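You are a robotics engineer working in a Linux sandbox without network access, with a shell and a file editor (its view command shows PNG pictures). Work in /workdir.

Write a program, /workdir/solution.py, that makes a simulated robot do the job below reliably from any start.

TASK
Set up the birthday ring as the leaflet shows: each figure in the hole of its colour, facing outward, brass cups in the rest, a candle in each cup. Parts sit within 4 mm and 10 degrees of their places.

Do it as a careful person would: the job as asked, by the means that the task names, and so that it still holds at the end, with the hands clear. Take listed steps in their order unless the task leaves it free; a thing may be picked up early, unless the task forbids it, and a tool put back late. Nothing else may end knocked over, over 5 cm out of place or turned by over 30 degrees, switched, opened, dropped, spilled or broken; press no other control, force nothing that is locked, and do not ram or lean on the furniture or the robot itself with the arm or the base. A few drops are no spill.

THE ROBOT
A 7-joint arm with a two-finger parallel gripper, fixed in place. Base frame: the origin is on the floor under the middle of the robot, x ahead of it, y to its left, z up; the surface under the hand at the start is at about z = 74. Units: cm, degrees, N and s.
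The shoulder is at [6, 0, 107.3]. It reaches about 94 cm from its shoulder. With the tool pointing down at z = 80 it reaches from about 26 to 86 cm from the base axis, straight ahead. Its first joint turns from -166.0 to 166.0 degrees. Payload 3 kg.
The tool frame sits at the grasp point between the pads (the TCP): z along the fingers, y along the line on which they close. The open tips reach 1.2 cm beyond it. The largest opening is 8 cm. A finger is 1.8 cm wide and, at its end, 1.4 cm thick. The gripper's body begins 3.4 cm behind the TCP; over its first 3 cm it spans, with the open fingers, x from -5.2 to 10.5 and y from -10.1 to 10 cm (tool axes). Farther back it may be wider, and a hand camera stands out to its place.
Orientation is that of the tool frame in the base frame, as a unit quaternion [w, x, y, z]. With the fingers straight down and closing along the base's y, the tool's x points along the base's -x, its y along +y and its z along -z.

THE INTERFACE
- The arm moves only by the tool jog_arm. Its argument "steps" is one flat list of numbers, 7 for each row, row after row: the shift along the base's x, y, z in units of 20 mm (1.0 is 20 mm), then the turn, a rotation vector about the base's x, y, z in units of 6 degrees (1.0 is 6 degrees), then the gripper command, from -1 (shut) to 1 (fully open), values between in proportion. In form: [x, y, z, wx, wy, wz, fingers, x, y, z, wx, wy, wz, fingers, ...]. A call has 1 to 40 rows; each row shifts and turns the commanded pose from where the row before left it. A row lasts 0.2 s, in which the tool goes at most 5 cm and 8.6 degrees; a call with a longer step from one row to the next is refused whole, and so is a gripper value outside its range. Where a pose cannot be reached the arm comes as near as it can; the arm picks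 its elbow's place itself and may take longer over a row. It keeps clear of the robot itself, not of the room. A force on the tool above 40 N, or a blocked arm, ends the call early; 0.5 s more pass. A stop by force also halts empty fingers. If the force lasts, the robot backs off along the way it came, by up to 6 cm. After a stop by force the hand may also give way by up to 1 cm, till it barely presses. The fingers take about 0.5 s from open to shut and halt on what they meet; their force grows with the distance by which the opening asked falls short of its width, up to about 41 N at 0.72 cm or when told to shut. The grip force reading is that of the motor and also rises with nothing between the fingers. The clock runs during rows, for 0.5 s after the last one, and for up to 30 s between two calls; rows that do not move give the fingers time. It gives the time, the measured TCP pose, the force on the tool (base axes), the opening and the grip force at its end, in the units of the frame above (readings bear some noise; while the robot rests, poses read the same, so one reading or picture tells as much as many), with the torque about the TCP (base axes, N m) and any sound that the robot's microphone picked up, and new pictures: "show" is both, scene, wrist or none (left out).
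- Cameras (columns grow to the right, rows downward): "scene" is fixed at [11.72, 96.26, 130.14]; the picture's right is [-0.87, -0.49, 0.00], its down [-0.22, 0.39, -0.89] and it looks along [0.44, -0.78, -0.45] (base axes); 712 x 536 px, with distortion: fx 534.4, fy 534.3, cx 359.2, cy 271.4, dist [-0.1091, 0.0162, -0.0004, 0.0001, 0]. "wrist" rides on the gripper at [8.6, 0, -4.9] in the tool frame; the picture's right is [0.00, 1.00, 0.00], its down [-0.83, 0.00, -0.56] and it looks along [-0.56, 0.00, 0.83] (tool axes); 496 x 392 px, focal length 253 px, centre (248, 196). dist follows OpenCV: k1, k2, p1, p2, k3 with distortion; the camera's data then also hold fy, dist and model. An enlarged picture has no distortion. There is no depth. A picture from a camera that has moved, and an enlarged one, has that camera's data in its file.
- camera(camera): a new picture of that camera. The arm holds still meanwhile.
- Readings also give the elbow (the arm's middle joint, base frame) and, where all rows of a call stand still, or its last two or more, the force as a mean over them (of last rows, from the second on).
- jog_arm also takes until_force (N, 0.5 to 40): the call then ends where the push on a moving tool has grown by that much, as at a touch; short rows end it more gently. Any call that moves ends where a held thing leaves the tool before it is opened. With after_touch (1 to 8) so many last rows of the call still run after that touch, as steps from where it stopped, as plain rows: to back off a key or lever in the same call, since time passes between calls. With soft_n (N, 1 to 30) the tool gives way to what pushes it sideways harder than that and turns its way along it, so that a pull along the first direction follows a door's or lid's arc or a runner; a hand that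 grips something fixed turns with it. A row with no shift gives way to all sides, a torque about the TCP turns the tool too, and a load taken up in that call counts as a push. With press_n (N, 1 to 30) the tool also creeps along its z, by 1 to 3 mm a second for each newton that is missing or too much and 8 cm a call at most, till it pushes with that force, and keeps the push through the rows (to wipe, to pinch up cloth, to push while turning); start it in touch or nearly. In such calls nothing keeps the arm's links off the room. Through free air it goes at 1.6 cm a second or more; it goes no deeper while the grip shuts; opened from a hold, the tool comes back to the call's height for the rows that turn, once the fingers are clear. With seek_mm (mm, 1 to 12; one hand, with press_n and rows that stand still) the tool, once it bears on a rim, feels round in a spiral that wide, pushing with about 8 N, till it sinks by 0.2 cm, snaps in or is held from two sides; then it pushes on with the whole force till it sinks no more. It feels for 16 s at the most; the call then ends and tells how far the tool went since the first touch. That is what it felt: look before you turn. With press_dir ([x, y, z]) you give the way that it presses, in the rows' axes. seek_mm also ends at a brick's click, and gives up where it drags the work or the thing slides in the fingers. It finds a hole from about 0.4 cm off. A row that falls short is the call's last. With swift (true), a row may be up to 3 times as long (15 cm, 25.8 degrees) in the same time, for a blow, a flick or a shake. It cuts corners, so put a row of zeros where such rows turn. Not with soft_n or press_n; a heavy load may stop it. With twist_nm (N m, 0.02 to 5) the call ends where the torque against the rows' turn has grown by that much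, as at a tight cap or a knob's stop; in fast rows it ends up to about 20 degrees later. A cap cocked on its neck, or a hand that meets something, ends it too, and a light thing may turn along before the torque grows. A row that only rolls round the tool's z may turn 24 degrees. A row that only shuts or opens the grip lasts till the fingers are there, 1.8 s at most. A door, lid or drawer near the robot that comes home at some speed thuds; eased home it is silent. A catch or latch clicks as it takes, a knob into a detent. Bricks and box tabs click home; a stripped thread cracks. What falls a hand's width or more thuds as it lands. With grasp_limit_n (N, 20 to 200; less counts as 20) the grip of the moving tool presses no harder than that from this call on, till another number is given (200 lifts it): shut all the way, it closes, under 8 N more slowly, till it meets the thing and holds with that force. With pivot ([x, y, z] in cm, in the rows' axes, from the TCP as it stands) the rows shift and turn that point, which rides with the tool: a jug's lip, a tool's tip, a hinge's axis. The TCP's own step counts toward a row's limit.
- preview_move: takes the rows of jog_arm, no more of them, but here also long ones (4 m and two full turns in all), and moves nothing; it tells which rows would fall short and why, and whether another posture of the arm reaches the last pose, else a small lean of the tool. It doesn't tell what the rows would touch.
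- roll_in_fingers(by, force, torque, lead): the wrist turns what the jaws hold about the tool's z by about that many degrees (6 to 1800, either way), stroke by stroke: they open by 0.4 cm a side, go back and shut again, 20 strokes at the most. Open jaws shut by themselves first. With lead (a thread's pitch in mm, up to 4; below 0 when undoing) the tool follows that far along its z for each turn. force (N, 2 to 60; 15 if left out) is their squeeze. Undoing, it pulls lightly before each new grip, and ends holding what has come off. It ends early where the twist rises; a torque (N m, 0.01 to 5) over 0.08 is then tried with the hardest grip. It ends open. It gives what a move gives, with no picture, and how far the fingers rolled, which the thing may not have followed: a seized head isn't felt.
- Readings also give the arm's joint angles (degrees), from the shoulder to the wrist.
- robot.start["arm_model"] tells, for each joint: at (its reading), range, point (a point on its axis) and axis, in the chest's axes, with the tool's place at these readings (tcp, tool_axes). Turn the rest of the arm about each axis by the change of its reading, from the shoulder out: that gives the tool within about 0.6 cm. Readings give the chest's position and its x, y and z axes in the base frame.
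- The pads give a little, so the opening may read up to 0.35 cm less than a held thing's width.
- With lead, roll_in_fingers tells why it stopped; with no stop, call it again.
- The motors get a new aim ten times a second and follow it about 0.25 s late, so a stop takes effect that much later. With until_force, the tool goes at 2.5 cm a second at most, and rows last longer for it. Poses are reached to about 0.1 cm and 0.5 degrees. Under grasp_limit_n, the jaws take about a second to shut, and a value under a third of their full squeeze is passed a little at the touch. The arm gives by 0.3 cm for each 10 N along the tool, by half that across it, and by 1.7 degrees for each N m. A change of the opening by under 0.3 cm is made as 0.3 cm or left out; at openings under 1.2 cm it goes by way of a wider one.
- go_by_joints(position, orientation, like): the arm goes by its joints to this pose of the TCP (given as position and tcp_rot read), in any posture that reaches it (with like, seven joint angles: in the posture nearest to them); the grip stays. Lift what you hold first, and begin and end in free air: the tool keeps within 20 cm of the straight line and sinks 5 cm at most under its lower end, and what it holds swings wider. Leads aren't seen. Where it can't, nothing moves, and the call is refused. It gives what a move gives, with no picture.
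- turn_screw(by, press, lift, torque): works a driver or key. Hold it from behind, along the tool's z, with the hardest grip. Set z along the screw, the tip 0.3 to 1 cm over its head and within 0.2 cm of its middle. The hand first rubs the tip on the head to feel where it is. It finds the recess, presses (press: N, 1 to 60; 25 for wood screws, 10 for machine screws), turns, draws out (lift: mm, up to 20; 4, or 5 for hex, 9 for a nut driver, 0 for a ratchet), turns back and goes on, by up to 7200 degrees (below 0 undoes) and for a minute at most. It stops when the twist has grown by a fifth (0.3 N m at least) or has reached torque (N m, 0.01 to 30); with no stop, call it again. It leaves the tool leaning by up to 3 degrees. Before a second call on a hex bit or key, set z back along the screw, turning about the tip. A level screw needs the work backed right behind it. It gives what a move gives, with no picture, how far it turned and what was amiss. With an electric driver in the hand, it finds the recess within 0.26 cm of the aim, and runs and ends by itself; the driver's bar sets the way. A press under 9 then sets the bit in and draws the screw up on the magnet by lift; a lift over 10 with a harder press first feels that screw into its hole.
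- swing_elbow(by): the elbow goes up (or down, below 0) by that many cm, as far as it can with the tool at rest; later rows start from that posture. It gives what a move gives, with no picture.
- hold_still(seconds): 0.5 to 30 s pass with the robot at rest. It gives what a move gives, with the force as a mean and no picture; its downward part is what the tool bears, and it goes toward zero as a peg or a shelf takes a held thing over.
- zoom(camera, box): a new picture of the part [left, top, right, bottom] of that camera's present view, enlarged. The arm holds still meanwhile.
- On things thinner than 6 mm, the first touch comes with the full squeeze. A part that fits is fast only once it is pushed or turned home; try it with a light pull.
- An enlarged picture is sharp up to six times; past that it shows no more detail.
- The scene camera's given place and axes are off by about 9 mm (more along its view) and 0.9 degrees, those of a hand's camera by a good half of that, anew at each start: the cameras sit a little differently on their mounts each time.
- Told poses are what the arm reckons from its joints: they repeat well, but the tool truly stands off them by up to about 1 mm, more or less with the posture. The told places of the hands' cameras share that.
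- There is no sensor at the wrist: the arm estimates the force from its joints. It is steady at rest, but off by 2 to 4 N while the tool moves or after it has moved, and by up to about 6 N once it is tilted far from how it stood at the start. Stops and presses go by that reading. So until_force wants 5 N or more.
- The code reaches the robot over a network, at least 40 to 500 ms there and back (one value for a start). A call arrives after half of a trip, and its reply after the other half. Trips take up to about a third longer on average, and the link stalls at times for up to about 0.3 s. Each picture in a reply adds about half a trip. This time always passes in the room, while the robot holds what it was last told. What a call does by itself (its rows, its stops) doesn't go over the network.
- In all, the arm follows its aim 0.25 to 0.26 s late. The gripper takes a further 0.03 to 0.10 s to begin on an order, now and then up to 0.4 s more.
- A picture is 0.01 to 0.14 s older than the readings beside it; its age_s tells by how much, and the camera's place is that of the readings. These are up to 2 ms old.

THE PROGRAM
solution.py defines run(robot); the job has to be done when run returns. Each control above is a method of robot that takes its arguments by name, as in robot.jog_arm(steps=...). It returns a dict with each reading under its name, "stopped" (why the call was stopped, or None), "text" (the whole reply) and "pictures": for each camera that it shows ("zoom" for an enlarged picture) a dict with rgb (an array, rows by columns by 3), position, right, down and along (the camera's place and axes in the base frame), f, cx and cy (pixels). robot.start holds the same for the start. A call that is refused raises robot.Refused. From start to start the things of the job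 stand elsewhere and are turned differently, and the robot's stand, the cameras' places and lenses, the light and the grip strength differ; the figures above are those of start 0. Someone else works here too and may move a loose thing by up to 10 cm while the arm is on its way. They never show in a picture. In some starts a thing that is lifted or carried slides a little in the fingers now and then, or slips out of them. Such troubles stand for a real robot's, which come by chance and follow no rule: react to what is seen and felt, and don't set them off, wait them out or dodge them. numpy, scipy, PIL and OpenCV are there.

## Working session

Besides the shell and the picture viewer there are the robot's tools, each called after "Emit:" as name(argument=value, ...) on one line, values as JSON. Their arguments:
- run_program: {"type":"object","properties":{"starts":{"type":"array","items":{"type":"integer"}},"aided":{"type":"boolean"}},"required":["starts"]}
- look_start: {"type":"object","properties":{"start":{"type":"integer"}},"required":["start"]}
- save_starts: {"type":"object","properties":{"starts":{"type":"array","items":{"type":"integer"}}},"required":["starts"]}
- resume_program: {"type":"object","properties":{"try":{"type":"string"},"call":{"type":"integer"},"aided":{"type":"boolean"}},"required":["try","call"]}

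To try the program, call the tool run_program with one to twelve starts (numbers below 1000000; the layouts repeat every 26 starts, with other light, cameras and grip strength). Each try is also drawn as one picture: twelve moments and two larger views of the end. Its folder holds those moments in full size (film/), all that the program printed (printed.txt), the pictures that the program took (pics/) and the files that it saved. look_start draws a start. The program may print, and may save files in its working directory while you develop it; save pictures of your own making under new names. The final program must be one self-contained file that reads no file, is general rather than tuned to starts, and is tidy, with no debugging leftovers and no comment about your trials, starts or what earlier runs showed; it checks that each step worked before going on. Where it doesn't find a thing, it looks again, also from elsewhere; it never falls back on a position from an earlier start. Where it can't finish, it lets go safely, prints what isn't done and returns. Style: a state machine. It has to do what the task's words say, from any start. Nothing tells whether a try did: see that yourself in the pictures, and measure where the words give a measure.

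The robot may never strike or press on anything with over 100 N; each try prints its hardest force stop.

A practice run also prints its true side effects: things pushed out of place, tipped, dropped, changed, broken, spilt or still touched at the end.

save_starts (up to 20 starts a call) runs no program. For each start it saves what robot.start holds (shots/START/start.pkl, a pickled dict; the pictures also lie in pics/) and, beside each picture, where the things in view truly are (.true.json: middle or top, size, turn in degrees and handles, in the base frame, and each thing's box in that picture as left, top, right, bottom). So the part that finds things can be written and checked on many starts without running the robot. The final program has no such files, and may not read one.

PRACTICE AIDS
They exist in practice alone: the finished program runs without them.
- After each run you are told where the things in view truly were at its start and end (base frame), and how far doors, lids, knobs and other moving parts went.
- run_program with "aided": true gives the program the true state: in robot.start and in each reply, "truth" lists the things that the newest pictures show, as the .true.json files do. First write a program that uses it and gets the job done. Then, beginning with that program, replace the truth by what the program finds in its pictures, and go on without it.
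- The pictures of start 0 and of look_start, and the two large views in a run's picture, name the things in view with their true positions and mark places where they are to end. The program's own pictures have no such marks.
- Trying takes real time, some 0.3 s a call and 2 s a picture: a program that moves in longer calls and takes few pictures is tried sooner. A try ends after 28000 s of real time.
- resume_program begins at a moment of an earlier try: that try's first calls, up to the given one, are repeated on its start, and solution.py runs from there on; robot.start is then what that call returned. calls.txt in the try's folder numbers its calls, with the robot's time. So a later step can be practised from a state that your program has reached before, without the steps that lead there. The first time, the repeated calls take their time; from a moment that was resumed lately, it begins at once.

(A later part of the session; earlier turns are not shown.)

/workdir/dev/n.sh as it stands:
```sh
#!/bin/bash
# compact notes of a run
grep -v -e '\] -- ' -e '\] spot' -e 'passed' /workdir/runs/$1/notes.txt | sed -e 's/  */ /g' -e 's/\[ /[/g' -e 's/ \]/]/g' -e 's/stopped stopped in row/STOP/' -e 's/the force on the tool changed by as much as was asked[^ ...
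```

```bash
cd /workdir; g(){ dev/n.sh $1 | grep -E 'INJECT|TROUBLE|found|plan|press|anew|gone|left the' | awk -F'[][]' '$2>62' | grep -v 'TROUBLE injected' | grep -v -E 'plan \w+ \[[^]]*\] [01]\.[0-9]+ .*True' | cut -c1-120; }; g 015_start10; echo; g 015_start5; echo; g 015_start6; echo; g 015_start16
```

```text
[247] press {'soft_n': 3} [-0.07 -0. 0.07 0.13 -0.11 0.27]
[311] INJECTED DROP 0.5 [68.96 8.26 89.32]
[324] found candle 0.97 [64.93 11.57 74.73] 90.31 -129.21 False
[372] plan candle [64.93 11.57 74.73] 90.31 [6.66 8. 17.65 0.] tilt 20.0 98.35 False
[382] TROUBLE the fingers did not close squarely on the candle
[393] found candle 0.99 [62.31 12.67 74.74] 90.13 -134.34 False
[393] plan candle [62.31 12.67 74.74] 90.13 [4.33 5.5 13.28 0.] tilt 0.0 90.13 False
[402] TROUBLE the fingers did not close squarely on the candle
[413] found candle 0.98 [62.4 12.64 74.7] 90.1 -140.34 False
[413] plan candle [62.4 12.64 74.7] 90.1 [4.88 6. 15.05 0.] tilt 20.0 101.51 False
[422] TROUBLE the fingers did not close squarely on the candle
[433] found candle 0.98 [62.07 12.46 74.74] 90.12 -146.89 False
[433] plan candle [62.07 12.46 74.74] 90.12 [4.37 5.5 13.63 0.] tilt 20.0 103.32 False
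[443] TROUBLE the fingers did not close squarely on the candle
[454] found candle 1.0 [61.76 12.36 74.69] 90.08 -150.66 False
[454] plan candle [61.76 12.36 74.69] 90.08 [5.5 6.5 16.87 0.] tilt 20.0 100.12 False
[464] TROUBLE the fingers did not close squarely on the candle
[475] found candle 0.96 [60.41 13.9 74.71] 90.23 -151.87 False
[475] plan candle [61.68 18.28 80.91] 0.26 [1.2 4. 0. 1.] tilt 0.26 0.0 False
[496] plan candle [43.56 45.45 78.58] 0.07 [1.2 4. 0. 1.] tilt 0.07 0.0 False
[517] plan candle [60.41 13.9 74.71] 90.23 [3.87 5. 7.22 0.] tilt 0.0 90.23 False
[543] ring anew 0.66 [2.6 1.66 -0.02 0.01 -0. 2.91]
[614] found candle 0.99 [60.41 -28.98 74.66] 90.16 144.73 False
[614] plan candle [60.41 -28.98 74.66] 90.16 [1.2 4. 0.75 1.] tilt 5.16 85.0 True

[63] found star 0.97 [65.91 64.99 77.65] 0.49 66.07 False
[63] found tree 0.97 [44.03 36.19 78.] 0.24 76.18 False
[63] found heart 0.98 [73.29 45.64 77.36] 0.23 -0.65 False
[63] found toadstool 0.96 [74.91 54.26 77.29] 0.44 144.55 False
[63] found number 0.97 [72.23 40.1 78.04] 0.44 88.64 False
[63] found candle 0.99 [64.43 -10.88 79.05] 0.11 0.0 False
[63] found candle 0.98 [64.43 -16.68 79.04] 0.01 -0.0 False
[63] found candle 0.96 [64.45 -5.06 79.06] 0.24 -0.0 False
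[63] found candle 0.96 [64.44 0.75 79.05] 0.27 0.0 False
[63] found cup 0.98 [74.79 -16.19 75.67] 0.13 -0.0 False
[63] found cup 0.95 [75.22 -2.66 75.72] 0.13 0.0 False
[63] found cup 0.95 [59.73 -25.06 75.67] 0.14 -0.0 False
[63] found cup 0.94 [44.75 2.93 75.67] 0.29 0.0 False
[124] INJECTED DROP 0.53 [73.3 25.7 90.9]
[137] found heart 0.96 [73.16 22.32 77.92] 72.52 97.34 True
[137] plan heart [73.16 22.32 77.92] 72.52 [1.19 4. 0.55 1.] tilt 22.52 50.0 True
[158] press {'soft_n': 3} [0.04 -0.04 0.52 -0.09 -0.16 0.65]
[222] press {'soft_n': 3} [-0.04 0.02 0.54 0.23 -0.2 0.02]
[302] INJECTED DROP 0.32 [71.25 -5.82 89.53]
[315] found cup 0.96 [71.23 -5.63 75.64] 0.16 -0.0 False
[325] stopped the held thing left the tool; the commanded pose is now the measured one [57.12, 10.79, 89.25] [-1.1, 0.2,
[325] TROUBLE a swing was stopped
[337] found cup 0.82 [60.08 11.7 77.41] 66.02 101.27 True
[361] plan cup [60.08 11.7 77.41] 66.02 [3.29 6. 4.75 1.] tilt 27.32 60.0 False
[369] TROUBLE the cup is not seen where it was
[381] found cup 0.84 [59.66 16.14 75.48] 64.53 158.51 False
[381] plan cup [59.66 16.14 75.48] 64.53 [2.09 3.5 6.28 0.] tilt 0.0 64.53 False
[454] found cup 0.79 [37.55 43.52 75.46] 64.54 171.38 False
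[454] plan cup [37.55 43.52 75.44] 64.56 [1.8 4.5 0. 1.] tilt 49.56 15.0 True
[490] INJECTED DROP 0.15 [66.13 3.88 92.23]
[504] found candle 0.93 [66.13 3.98 79.02] 0.16 -0.0 False
[589] INJECTED DROP 0.57 [69.33 -0.91 87.19]
[603] found candle 0.98 [65.8 -2.68 76.74] 90.43 -79.73 True
[603] plan candle [65.8 -2.68 76.74] 90.43 [1.2 4. 1.2 1.] tilt 5.43 85.0 True

[63] INJECTED DROP 0.64 [60.79 31.85 83.93]
[76] found star 0.97 [59.01 33.9 75.86] 76.46 -133.82 True
[76] plan star [59.01 33.9 75.86] 76.46 [2.87 5.5 4.55 1.] tilt 31.28 46.22 True
[158] TROUBLE the toadstool is not seen where it was
[169] found toadstool 0.99 [41.02 48.61 77.29] 0.23 62.25 False
[214] press {'soft_n': 3} [0.01 -0.01 -0.04 -0.2 -0.12 -0.15]
[231] INJECTED DROP 0.36 [65.55 18.78 88.92]
[244] found cup 0.99 [75.38 23.57 75.69] 0.12 0.0 False
[244] plan cup [75.38 23.57 75.71] 0.22 [1.8 4.5 0.75 1.] tilt 24.98 25.0 False
[313] press {'soft_n': 3} [0.03 0.01 0.25 -0.05 0.09 -0.09]
[405] INJECTED DROP 0.44 [67.11 9.58 87.83]
[418] found candle 0.94 [67.16 9.58 80.61] 0.16 -0.0 True
[452] INJECTED DROP 0.72 [66.08 5.89 87.39]
[465] found candle 0.93 [66.04 5.96 78.98] 0.05 -0.0 False
[499] INJECTED DROP 0.78 [77.28 6.53 87.55]
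[512] found candle 0.94 [77.23 6.56 78.98] 0.05 -0.0 False

[63] INJECTED DROP 0.53 [78.02 29.89 83.42]
[76] found star 0.98 [79.4 29.56 77.65] 0.45 161.75 False
[109] INJECTED DROP 0.2 [76.16 33.64 90.3]
[122] found tree 0.95 [76.22 33.62 78.06] 0.55 109.21 False
[122] plan tree [76.22 33.62 78.06] 0.55 [3.28 6. 1.5 1.] tilt 0.55 0.0 False
[254] INJECTED DROP 0.41 [70.62 -4.22 88.01]
[267] found cup 0.92 [75.19 -13.31 75.73] 0.26 0.0 False
[302] INJECTED DROP 0.64 [61.62 -7.57 90.32]
[316] found cup 0.85 [61.63 -10.33 75.55] 64.39 14.19 False
[364] plan candle [64.33 -15.03 79.14] 0.06 [1.2 4. 0. 1.] tilt 0.06 0.0 False
[386] plan candle [64.33 -9.24 79.14] 0.06 [1.2 4. 0. 1.] tilt 0.06 0.0 False
[409] plan cup [61.63 -10.33 75.55] 64.39 [2.42 3.5 7.43 0.] tilt 0.0 64.39 False
[417] TROUBLE the cup is not seen where it was
[428] found cup 0.78 [62.38 -10.07 75.56] 64.38 -2.85 False
[428] plan cup [62.38 -10.07 75.56] 64.38 [2.5 3.5 11.49 0.] tilt 0.0 64.38 False
[433] TROUBLE the cup is not seen where it was
[444] found cup 0.83 [61.81 -10.51 77.45] 67.37 5.93 True
[444] plan cup [61.81 -10.51 77.45] 67.45 [1.8 4.5 0. 1.] tilt 2.55 70.0 False
[465] plan cup [56.65 -40.44 75.42] 64.54 [1.8 4.5 0.55 1.] tilt 0.46 65.0 True
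[478] INJECTED DROP 0.29 [60.24 -24.82 88.69]
[491] found cup 0.84 [60.64 -26.51 77.64] 113.11 14.75 True
[491] plan cup [60.64 -26.51 77.65] 113.04 [3.57 5. 1.78 0.] tilt 20.0 104.87 False
[517] found cup 0.85 [56.52 -40.48 75.63] 117.4 10.88 False
[517] plan cup [56.52 -40.48 75.62] 117.29 [1.8 4.5 0.55 1.] tilt 22.29 95.0 False
[539] plan cup [56.66 -40.32 75.47] 64.74 [1.8 4.5 0.55 1.] tilt 0.26 65.0 True
[562] press {'soft_n': 3} [0. -0.05 0.18 0.16 -0.23 -0.09]
[579] INJECTED DROP 0.77 [61.93 -2.57 89.14]
[592] found candle 0.96 [61.81 -2.88 79.02] 0.06 -0.0 False
[650] INJECTED DROP 0.6 [60.69 32.02 86.97]
[663] found candle 0.84 [60.59 32.08 79.16] 0.2 -0.0 False
[687] press {'soft_n': 3} [0.05 0.06 0.55 -0.29 -0.3 0.34]
[699] press {'soft_n': 3} [0.04 0.05 0.61 0.2 -0.27 -0.29]
[714] press {'soft_n': 3} [0.09 -0.05 0.77 -0.31 0.05 -0.05]
[765] INJECTED DROP 0.75 [60.1 -0.04 96.]
[778] found candle 1.0 [60.16 -0.06 80.72] 0.13 -0.0 True
```

```bash
cd /workdir && ls && wc -l src/*.py && cat dev/build.sh && ls runs | tail -20
```

```text
dev
pics
runs
shots
solution.py
src
start0
tmp
  111 src/00_head.py
  198 src/10_shapes.py
  107 src/20_view.py
  449 src/30_fit.py
   65 src/40_kin.py
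  245 src/50_plan.py
  101 src/60_arm.py
  374 src/70_job.py
 1650 total
#!/bin/bash
cd /workdir
python3 - "$@" <<'P'
import glob,sys,re
s='\n\n'.join(open(f).read() for f in sorted(glob.glob('src/*.py')))
if 'final' in sys.argv:
    s=''.join(l for l in s.splitlines(True) if not re.search(r'\bnote\(',l))
else:
    for a in sys.argv[1:]: s+='\n\n'+open(a).read()
    s+=open('dev/wrap.py').read()
open('solution.py','w').write(s); compile(s,'solution.py','exec'); print(len(s.splitlines()),'lines')
P
010_start24
010_start3
011_start23
012_start12
012_start23
012_start24
012_start3
013_start12
014_start0
014_start1
014_start11
014_start13
014_start17
014_start18
014_start20
014_start21
015_start10
015_start16
015_start5
015_start6
```

```bash
cd /workdir && cat src/00_head.py src/10_shapes.py src/20_view.py
```

```text
"""Sets up the birthday ring in the leaflet's order: five figures, four cups, four candles.

The hand camera is calibrated on the ring and the table is surveyed. A state machine then takes
one part at a time: it measures it, grips it, measures it again in the fingers, sets it into its
hole and checks it there. A part that cannot go straight in is first put down somewhere handier.
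Lengths are in cm, angles in degrees; poses are 4 x 4 matrices in the base frame.
"""
import collections
import contextlib
import functools
import itertools

import cv2
import numpy as np
from scipy.ndimage import gaussian_filter1d
from scipy.optimize import least_squares
from scipy.spatial.transform import Rotation

X, Y, Z = np.eye(3)
inv = np.linalg.inv
norm = np.linalg.norm


class Trouble(Exception):
    """A step did not work out."""


class NoWay(Trouble):
    """The arm cannot get to a pose."""


# ---------------------------------------------------------------------------------- geometry

def turn(axis, angle):
    """The pose that turns about an axis through the origin."""
    pose = np.eye(4)
    pose[:3, :3] = cv2.Rodrigues(np.asarray(axis, float) * np.radians(angle))[0]
    return pose


def shift(offset):
    """The pose that shifts by an offset."""
    pose = np.eye(4)
    pose[:3, 3] = offset
    return pose


def frame(axes, origin):
    """The pose with these three (nearly square) axes and this origin."""
    pose = shift(origin)
    pose[:3, :3] = Rotation.from_matrix(np.array(axes).T).as_matrix()
    return pose


def apply(pose, points):
    return np.asarray(points) @ pose[:3, :3].T + pose[:3, 3]


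def nudged(pose, change):
    """The pose shifted by change[:3] and turned about its origin by change[3:], in base axes."""
    moved = turn(change[3:], 1) @ pose
    moved[:3, 3] = pose[:3, 3] + change[:3]
    return moved


def difference(pose, origin):
    """The change that nudges origin into pose."""
    spin = Rotation.from_matrix(pose[:3, :3] @ origin[:3, :3].T).as_rotvec(degrees=True)
    return np.r_[pose[:3, 3] - origin[:3, 3], spin]


def unit(vectors):
    return vectors / (norm(vectors, axis=-1, keepdims=True) + 1e-12)


def heading(vector):
    return np.degrees(np.arctan2(vector[..., 1], vector[..., 0]))


def direction(angle):
    angle = np.radians(angle)
    return np.stack([np.cos(angle), np.sin(angle), 0 * angle], -1)


def wrapped(angle, period=360):
    return (angle + period / 2) % period - period / 2


def lean(pose):
    """How far the pose's z axis is from pointing straight up."""
    return np.degrees(np.arccos(np.clip(pose[..., 2, 2], -1, 1)))


def circle(count):
    return direction(np.arange(count) * 360 / count)


def grid(*axes):
    return np.stack(np.meshgrid(*axes, indexing="ij"), -1).reshape(-1, len(axes)).astype(float)


def span(low, high, step):
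    return np.linspace(low, high, int(np.ceil(abs(high - low) / step)) + 1)


def disc(radius):
    return cv2.getStructuringElement(cv2.MORPH_ELLIPSE, (2 * round(radius) + 1,) * 2)


FINGERS_DOWN = turn(Y, 180)
CAMERA_IN_TOOL = frame([Y, [-0.8269, 0, -0.5623], [-0.5623, 0, 0.8269]], [8.6, 0, -4.94])
# ---------------------------------------------------------------------------------- shapes

def along_edges(starts, ends, step):
    """Points along straight edges, and the edges' directions there."""
    edges = ends - starts
    counts = np.maximum(1, np.round(norm(edges, axis=1) / step)).astype(int)
    index = np.repeat(np.arange(len(edges)), counts)
    share = (np.arange(len(index)) - (np.cumsum(counts) - counts)[index] + 0.5) / counts[index]
    return starts[index] + share[:, None] * edges[index], unit(edges)[index]


def behind(boxes, eye, points, margin=0.12):
    """Which points are hidden from eye by boxes, each given by two opposite corners."""
    walls = (boxes + [[-margin], [margin]] - eye)[:, :, None] / (points - eye + 1e-9)
    entry, leave = walls.min(1).max(-1), walls.max(1).min(-1)
    return ((entry < leave) & (entry < 1) & (leave > 0)).any(0)


class Shape:
    """A solid: a body turned about z, from (radius, z) pairs, and a plate, from an (x, z) outline."""

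    def __init__(self, name, colour, profile=(), outline=(), thickness=1.19, step=0.3, mouth=None):
        self.name, self.colour, self.step, self.mouth = name, colour, step, mouth
        self.profile = np.array(profile, float).reshape(-1, 2)
        self.outline = np.array(outline, float).reshape(-1, 2)
        self.round = not len(self.outline)
        self.rims = self.profile[:, 0, None, None] * circle(32) + self.profile[:, 1, None, None] * Z
        edges = [(self.rims.reshape(-1, 3), np.tile(np.cross(Z, circle(32)), (len(self.rims), 1)))]
        skin = [along_edges(self.rims[:-1, ::3].reshape(-1, 3), self.rims[1:, ::3].reshape(-1, 3), 0.5)[0]]
        corners = np.insert(self.outline, 1, 0, axis=1)
        half = thickness / 2
        self.layers = np.array([corners - half * Y, corners + half * Y])
        if not self.round:
            edges += [along_edges(layer, np.roll(layer, -1, 0), step) for layer in self.layers]
            edges.append(along_edges(*self.layers, step / 2))
            polygon = self.outline.astype(np.float32)
            face = grid(*[span(values.min(), values.max(), 2 * step) for values in self.outline.T])
            face = np.array([p for p in face if cv2.pointPolygonTest(polygon, p.tolist(), False) >= 0])
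            skin += [np.insert(face, 1, side, axis=1) for side in (-half, half)]
            border = along_edges(corners, np.roll(corners, -1, 0), 2 * step)[0]
            skin += [np.vstack([corners, border]) + side * Y for side in span(-half, half, 2 * step)]
        self.points, self.tangents = (np.vstack(part) for part in zip(*edges))
        self.cloud = np.vstack(skin + [self.rims[:, ::2].reshape(-1, 3)])
        self.middle = (self.cloud.min(0) + self.cloud.max(0)) / 2
        self.radius = norm(self.cloud - self.middle, axis=1).max()
        self.height = self.cloud[:, 2].max()
        pieces = list(np.hstack([self.rims[:-1], self.rims[1:]])) + [self.layers.reshape(-1, 3)] * (not self.round)
        self.boxes = np.array([(piece.min(0), piece.max(0)) for piece in pieces])

    def hides(self, eye, points):
        return behind(self.boxes, eye, points)

    def draw(self, canvas, project):
        """Fills the silhouette in; project turns the shape's points into pixels."""
        rims, layers = (np.round(np.clip(project(points), -2e4, 2e4) * 16).astype(np.int32)
                        for points in (self.rims, self.layers))
        sides = np.concatenate([layers, np.roll(layers, -1, 1)]).swapaxes(0, 1)
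        for points in itertools.chain(np.hstack([rims[:-1], rims[1:]]), np.ascontiguousarray(sides)):
            cv2.fillConvexPoly(canvas, cv2.convexHull(points), 1, shift=4)
        for layer in () if self.round else layers:
            cv2.fillPoly(canvas, [layer], 1, shift=4)
        return canvas

    def contour(self, eye, marks):
        """Points on the silhouette (and on the rim of a mouth) as seen from eye, with outward directions."""
        (radius, height), (widening, rise) = self.profile[:-1].T, np.diff(self.profile, axis=0).T
        cosine = (radius + widening / (rise + 1e-9) * (eye[2] - height)) / norm(eye[:2])
        points, tangents = [self.points], [self.tangents]
        for side in (-1, 1):
            grazed = abs(cosine) < 1
            out = direction(heading(eye) + side * np.degrees(np.arccos(cosine[grazed])))
            low, high = (end[grazed, :1] * out + end[grazed, 1:] * Z
                         for end in (self.profile[:-1], self.profile[1:]))
            for whole, more in zip((points, tangents), along_edges(low, high, self.step * 0.6)):
                whole.append(more)
        points, tangents = np.vstack(points), np.vstack(tangents)
        outward = unit(np.cross(tangents, points - eye))
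        ahead = unit(self.middle - eye)
        right = unit(np.cross(ahead, [0.01, 0.02, 1]))
        axes = np.array([right, np.cross(ahead, right), ahead]).T
        focal = 260 * norm(self.middle - eye) / self.radius

        def project(places):
            local = (places - eye) @ axes
            return local[..., :2] / np.maximum(local[..., 2:], 0.5) * focal + 320

        canvas = self.draw(np.zeros((640, 640), np.uint8), project)
        reach = outward * 2.2 / focal * norm(points - eye, axis=1, keepdims=True)
        outer, inner = (canvas[tuple(np.clip(np.round(project(points + side * reach)), 0, 639).astype(int).T[::-1])]
                        .astype(int) for side in (1, -1))
        edge = outer != inner
        points, outward = points[edge], (outward * (inner - outer)[:, None])[edge]
        if marks and self.mouth and ahead[2] < -0.45:
            rim = self.mouth * circle(24) + self.height * Z
            points, outward = np.vstack([points, rim]), np.vstack([outward, unit(np.cross(rim - eye, np.cross(Z, rim)))])
        if marks and not self.round and abs(ahead[1]) < 0.4 and norm(self.middle - eye) < 22:
            creases = self.creases(eye)
            points, outward = np.vstack([points, creases]), np.vstack([outward, unit(np.cross(creases - eye, Y))])
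        return points, outward

    def creases(self, eye):
        """Points on those sharp edges across the plate that can be seen from eye."""
        sides = unit(np.roll(self.outline, -1, 0) - self.outline)
        sharp = self.layers[:, (sides * np.roll(sides, 1, 0)).sum(1) < 0.8]
        points = np.linspace(*sharp, 6)[1:-1].reshape(-1, 3)
        rays = points[:, None] + unit(eye - points)[:, None] * span(0.05, 7, 0.15)[:, None]
        polygon = self.outline.astype(np.float32)
        return points[[not any(cv2.pointPolygonTest(polygon, (x, z), False) > 0 for x, y, z in ray if abs(y) < 0.6) for ray in rays]]


class RingShape(Shape):
    """The ring, with its origin in the middle of its top and its x axis through the blue hole."""

    COLOURS = ("blue", None, "red", None, "green", "yellow", None, "pink", None)
    HOLES = 10 * circle(9)
    INNER, OUTER, THICKNESS = 7.5, 12.5, 2.06

    def __init__(self):
        radii = span(self.INNER, self.OUTER, 0.3)
        super().__init__("ring", None, [(self.OUTER, -self.THICKNESS), (self.OUTER, 0)])
        self.cloud = (radii[:, None, None] * circle(240)).reshape(-1, 3)
        self.middle = np.zeros(3)
        circles = [(hole, 0.86, 24) for hole in self.HOLES] + [(0, self.INNER, 60), (0, self.OUTER, 90)]
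        circles += [(hole, 1.975, 32) for hole, colour in zip(self.HOLES, self.COLOURS) if colour]
        self.points = np.vstack([centre + radius * circle(count) for centre, radius, count in circles])
        self.tangents = np.cross(Z, np.vstack([circle(count) for _, _, count in circles]))

    def contour(self, eye, marks):
        return self.points, unit(np.cross(self.tangents, self.points - eye))

    def holds(self, points):
        """Which points are inside the wood."""
        radii = norm(points[:, :2], axis=1)
        to_hole = norm(points[:, None, :2] - self.HOLES[:, :2], axis=2).min(1)
        return (points[:, 2] < -0.15) & (radii > self.INNER) & (radii < self.OUTER) & (to_hole > 1.1)

    def hides(self, eye, points):
        crossing = norm((eye + (points - eye) * eye[2] / (eye[2] - points[:, 2:]))[:, :2], axis=1)
        return (points[:, 2] < 0.1) & (crossing > self.INNER - 0.1) & (crossing < self.OUTER + 0.1)


class Thing:
    """A shape at a pose. A part that sits in the ring knows its hole."""

    def __init__(self, shape, pose):
        self.shape, self.pose, self.hole = shape, pose, None

    @property
    def middle(self):
        return apply(self.pose, self.shape.middle)

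    @property
    def cloud(self):
        return apply(self.pose, self.shape.cloud)


def mirrored(half):
    return list(half) + [(-x, z) for x, z in reversed(half) if x > 1e-6]


def arc(x, z, radius, first, last, count):
    return [(x + radius * dx, z + radius * dz) for dx, dz, _ in direction(np.linspace(first, last, count))]


def slab(name, length, width, height):
    return Shape(name, None, (), mirrored([(length / 2, 0), (length / 2, height)]), width, step=0.25)


FOOT = [(0.835, 0), (0.835, 1.4), (1.245, 1.4), (1.245, 1.76)]
STAR = Shape("star", "yellow", FOOT, mirrored(
    [(0.5, 1.76), (0.5, 3.05), (1.44, 2.54), (1.12, 4.18), (2.34, 5.29), (0.69, 5.48), (0, 6.99)]))
TREE = Shape("tree", "green", FOOT, mirrored(
    [(0.6, 1.76), (0.6, 2.78), (2.25, 2.78), (0.84, 4.79), (1.65, 4.79), (0, 7.8)]))
HEART = Shape("heart", "pink", FOOT, mirrored([(0.46, 1.76)] + arc(1.11, 5.22, 1.28, -30, 135, 10) + [(0, 5.85)]))
TOADSTOOL = Shape("toadstool", "red", FOOT, mirrored([(0.88, 1.76), (0.6, 4.06)] + arc(0, 4.06, 2.37, 0, 90, 8)))
NUMBER = Shape("number", "blue", FOOT, [  # it reads rightly from its -y side
    (0.81, 1.76), (0.81, 3.31), (1.61, 3.31), (1.61, 4.31), (0.81, 4.31), (0.81, 7.9), (-0.28, 7.9),
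    (-2.59, 4.34), (-2.59, 3.31), (-0.28, 3.31), (-0.28, 1.76)])
CUP = Shape("cup", "brass", [(0.835, 0), (0.835, 1.42), (1.36, 1.42), (1.645, 1.69), (1.62, 1.74),
                             (0.9, 1.74), (0.9, 3.12)], mouth=0.755)
CANDLE = Shape("candle", "wax", [(0.55, 0), (0.62, 0.1), (0.625, 7.7), (0.53, 8.46), (0.17, 8.97)])
FIGURES = (STAR, TREE, HEART, TOADSTOOL, NUMBER)
PARTS = {**dict.fromkeys(FIGURES, 1), CANDLE: 4, CUP: 4}
RING = RingShape()
LEAFLET = Shape("leaflet", None, (), [(0, 0), (19.3, 0), (18.6, 26.5)], thickness=42, step=0.25)
PEG = 1.4  # length of a figure's or a cup's peg
CUP_FLOOR = 1.7  # height at which a candle stands in its cup
BLOCK_FLOOR = 0.5  # height at which a part stands in a hole of a block
STEPS = ([(shape, RING.COLOURS.index(shape.colour)) for shape in FIGURES]
         + [(shape, hole) for shape in (CUP, CANDLE) for hole, colour in enumerate(RING.COLOURS) if not colour])
TOLERANCE = (0.35, 7)  # how far a part may be from its seat


def finger_boxes(opening):
    """The pads and the fingers behind them, in the tool frame."""
    one = np.array([[(-0.9, 0, -0.6), (0.9, 1.4, 1.2)], [(-1, 0.6, -1.5), (1, 2.1, -0.6)],
                    [(-1.05, 1.1, -3.4), (1.05, 2.7, -1.5)]]) + opening / 2 * Y
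    return np.vstack([one, np.sort(one * [1, -1, 1], axis=1)])
# ---------------------------------------------------------------------------------- pictures

COLOURS = {  # ranges of hue and of saturation
    "blue": [(200, 240, 0.3, 2)], "green": [(85, 155, 0.22, 2)], "red": [(-6, 15, 0.42, 2)],
    "pink": [(-45, -5, 0.2, 2)], "yellow": [(39.5, 66, 0.46, 2)], "wax": [(32.5, 62, 0.48, 0.86)],
    "brass": [(24, 58, 0.69, 2), (35, 64, 0.53, 2)], "brown": [(19, 33, 0.3, 0.72)],
    "wood": [(22, 52, 0.24, 0.54)], "teal": [(160, 198, 0.3, 2)], "grey": [(-360, 360, -1, 0.25)]}


class View:
    """A picture of the hand camera. Its mount is the camera's true pose in the told one."""

    def __init__(self, picture, mount, gains, opening):
        self.rgb, self.opening, self.tints = picture["rgb"], opening, {}
        self.hsv = cv2.cvtColor(cv2.GaussianBlur(self.rgb * np.float32(gains / 255), (0, 0), 0.7), cv2.COLOR_RGB2HSV)
        self.size = np.array(self.rgb.shape[1::-1])
        self.focal, self.centre = picture["f"], np.array([picture["cx"], picture["cy"]]) - 0.5
        self.told = frame([picture["right"], picture["down"], picture["along"]], picture["position"])
        self.tool = self.told @ inv(CAMERA_IN_TOOL)
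        self.pose = self.told @ mount
        self.contrast = cv2.cvtColor(self.rgb.astype(np.float32) / 255, cv2.COLOR_RGB2Lab) * np.float32([0.6, 1, 1])

    @property
    def eye(self):
        return self.pose[:3, 3]

    def depth(self, points):
        return np.maximum((points - self.eye) @ self.pose[:3, 2], 0.5)

    def project(self, points):
        across = (points - self.eye) @ self.pose[:3, :2]
        return across * (self.focal / self.depth(points))[..., None] + self.centre

    def on_level(self, pixels, height):
        """Where the rays through these pixels meet a level plane."""
        rays = (np.asarray(pixels) - self.centre) / self.focal @ self.pose[:3, :2].T + self.pose[:3, 2]
        return self.eye + rays * (height - self.eye[2]) / np.minimum(rays[..., 2:], -0.01)

    def frames(self, pixels, border=3):
        return ((pixels >= border) & (pixels <= self.size - 1 - border)).all(-1)

    def shows(self, points, things=()):
        """Which points are in the picture, and hidden neither by the fingers nor by these things."""
        seen = self.frames(self.project(points), 5)
        to_tool = inv(self.tool)
        seen &= ~behind(finger_boxes(self.opening), apply(to_tool, self.eye), apply(to_tool, points))
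        rays = unit(points - self.eye)
        for thing in things:
            passing = norm(np.cross(rays, thing.middle - self.eye), axis=1)
            if thing.shape is not LEAFLET and (passing < thing.shape.radius + 0.5).any():
                to_thing = inv(thing.pose)
                seen &= ~thing.shape.hides(apply(to_thing, self.eye), apply(to_thing, points))
        return seen

    def tint(self, colour, leniency=0):
        """How surely each pixel has the colour, from 0 to 1."""
        if (colour, leniency) not in self.tints:
            hue, saturation = self.hsv[..., 0], self.hsv[..., 1]
            within = [np.minimum(((last - first) / 2 - abs(wrapped(hue - (first + last) / 2))) / 4,
                                 np.minimum(saturation - palest, fullest - saturation) / 0.1)
                      for first, last, palest, fullest in COLOURS[colour]]
            self.tints[colour, leniency] = np.clip(0.5 + leniency + np.max(within, axis=0), 0, 1)
        return self.tints[colour, leniency]

    def silhouette(self, things):
        canvas = np.zeros(self.rgb.shape[:2], np.uint8)
        for thing in things:
            thing.shape.draw(canvas, lambda points: self.project(apply(thing.pose, points)))
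        return canvas

    def outline(self, shape, pose, things, marks=True):
        """The visible points of a shape's contour (and marks), and their outward directions."""
        centre = apply(pose, shape.middle)
        if not self.frames(self.project(centre), -1.5 * shape.radius * self.focal / self.depth(centre)):
            return np.empty((2, 0, 3))
        points, outward = shape.contour(apply(inv(pose), self.eye), marks)
        points, outward = apply(pose, points), outward @ pose[:3, :3].T
        seen = self.shows(points, things)
        return points[seen], outward[seen]

    def edges(self, points, outward, reach, colour=None):
        """Looks for an edge across each point, within reach (cm), or for the end of a colour.

        Returns the offsets to it in pixels (nan where there is none), and by how many pixels a
        point goes that way for each cm along the base's axes.
        """
        pixels = self.project(points)
        slopes = np.stack([self.project(points + 0.01 * axis) - pixels for axis in (X, Y, Z)], 1) * 100
        tangents = np.einsum("ni,nij->nj", np.cross(outward, points - self.eye), slopes)
        normals = unit(tangents[:, ::-1] * [-1, 1])
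        width = max(2.0, reach * self.focal / np.median(self.depth(points)))
        offsets = np.arange(-np.ceil(width) - 2, width + 2.1, 0.5)
        lines = pixels[:, None] + normals[:, None] * offsets[:, None]
        if colour:
            strength = -30 * gaussian_filter1d(sample(self.tint(colour), lines), 2, axis=1, order=1)
        else:
            strength = norm(gaussian_filter1d(sample(self.contrast, lines), 1.4, axis=1, order=1), axis=2)
        before, here, after = strength[:, :-2], strength[:, 1:-1], strength[:, 2:]
        peaks = (here >= before) & (here > after) & (here > 0.7) & (abs(offsets[1:-1]) <= width)
        best = np.arange(len(points)), (peaks * here / (1 + (offsets[1:-1] / width) ** 2)).argmax(1)
        fine = 0.25 * (before - after)[best] / ((before - 2 * here + after)[best] - 1e-6)
        return np.where(peaks[best], offsets[1:-1][best[1]] + fine, np.nan), np.einsum("nij,nj->ni", slopes, normals)


def sample(picture, pixels):
    """The picture's values at a table of pixel positions."""
    return cv2.remap(picture, pixels.astype(np.float32), None, cv2.INTER_LINEAR, borderMode=cv2.BORDER_REPLICATE)
```

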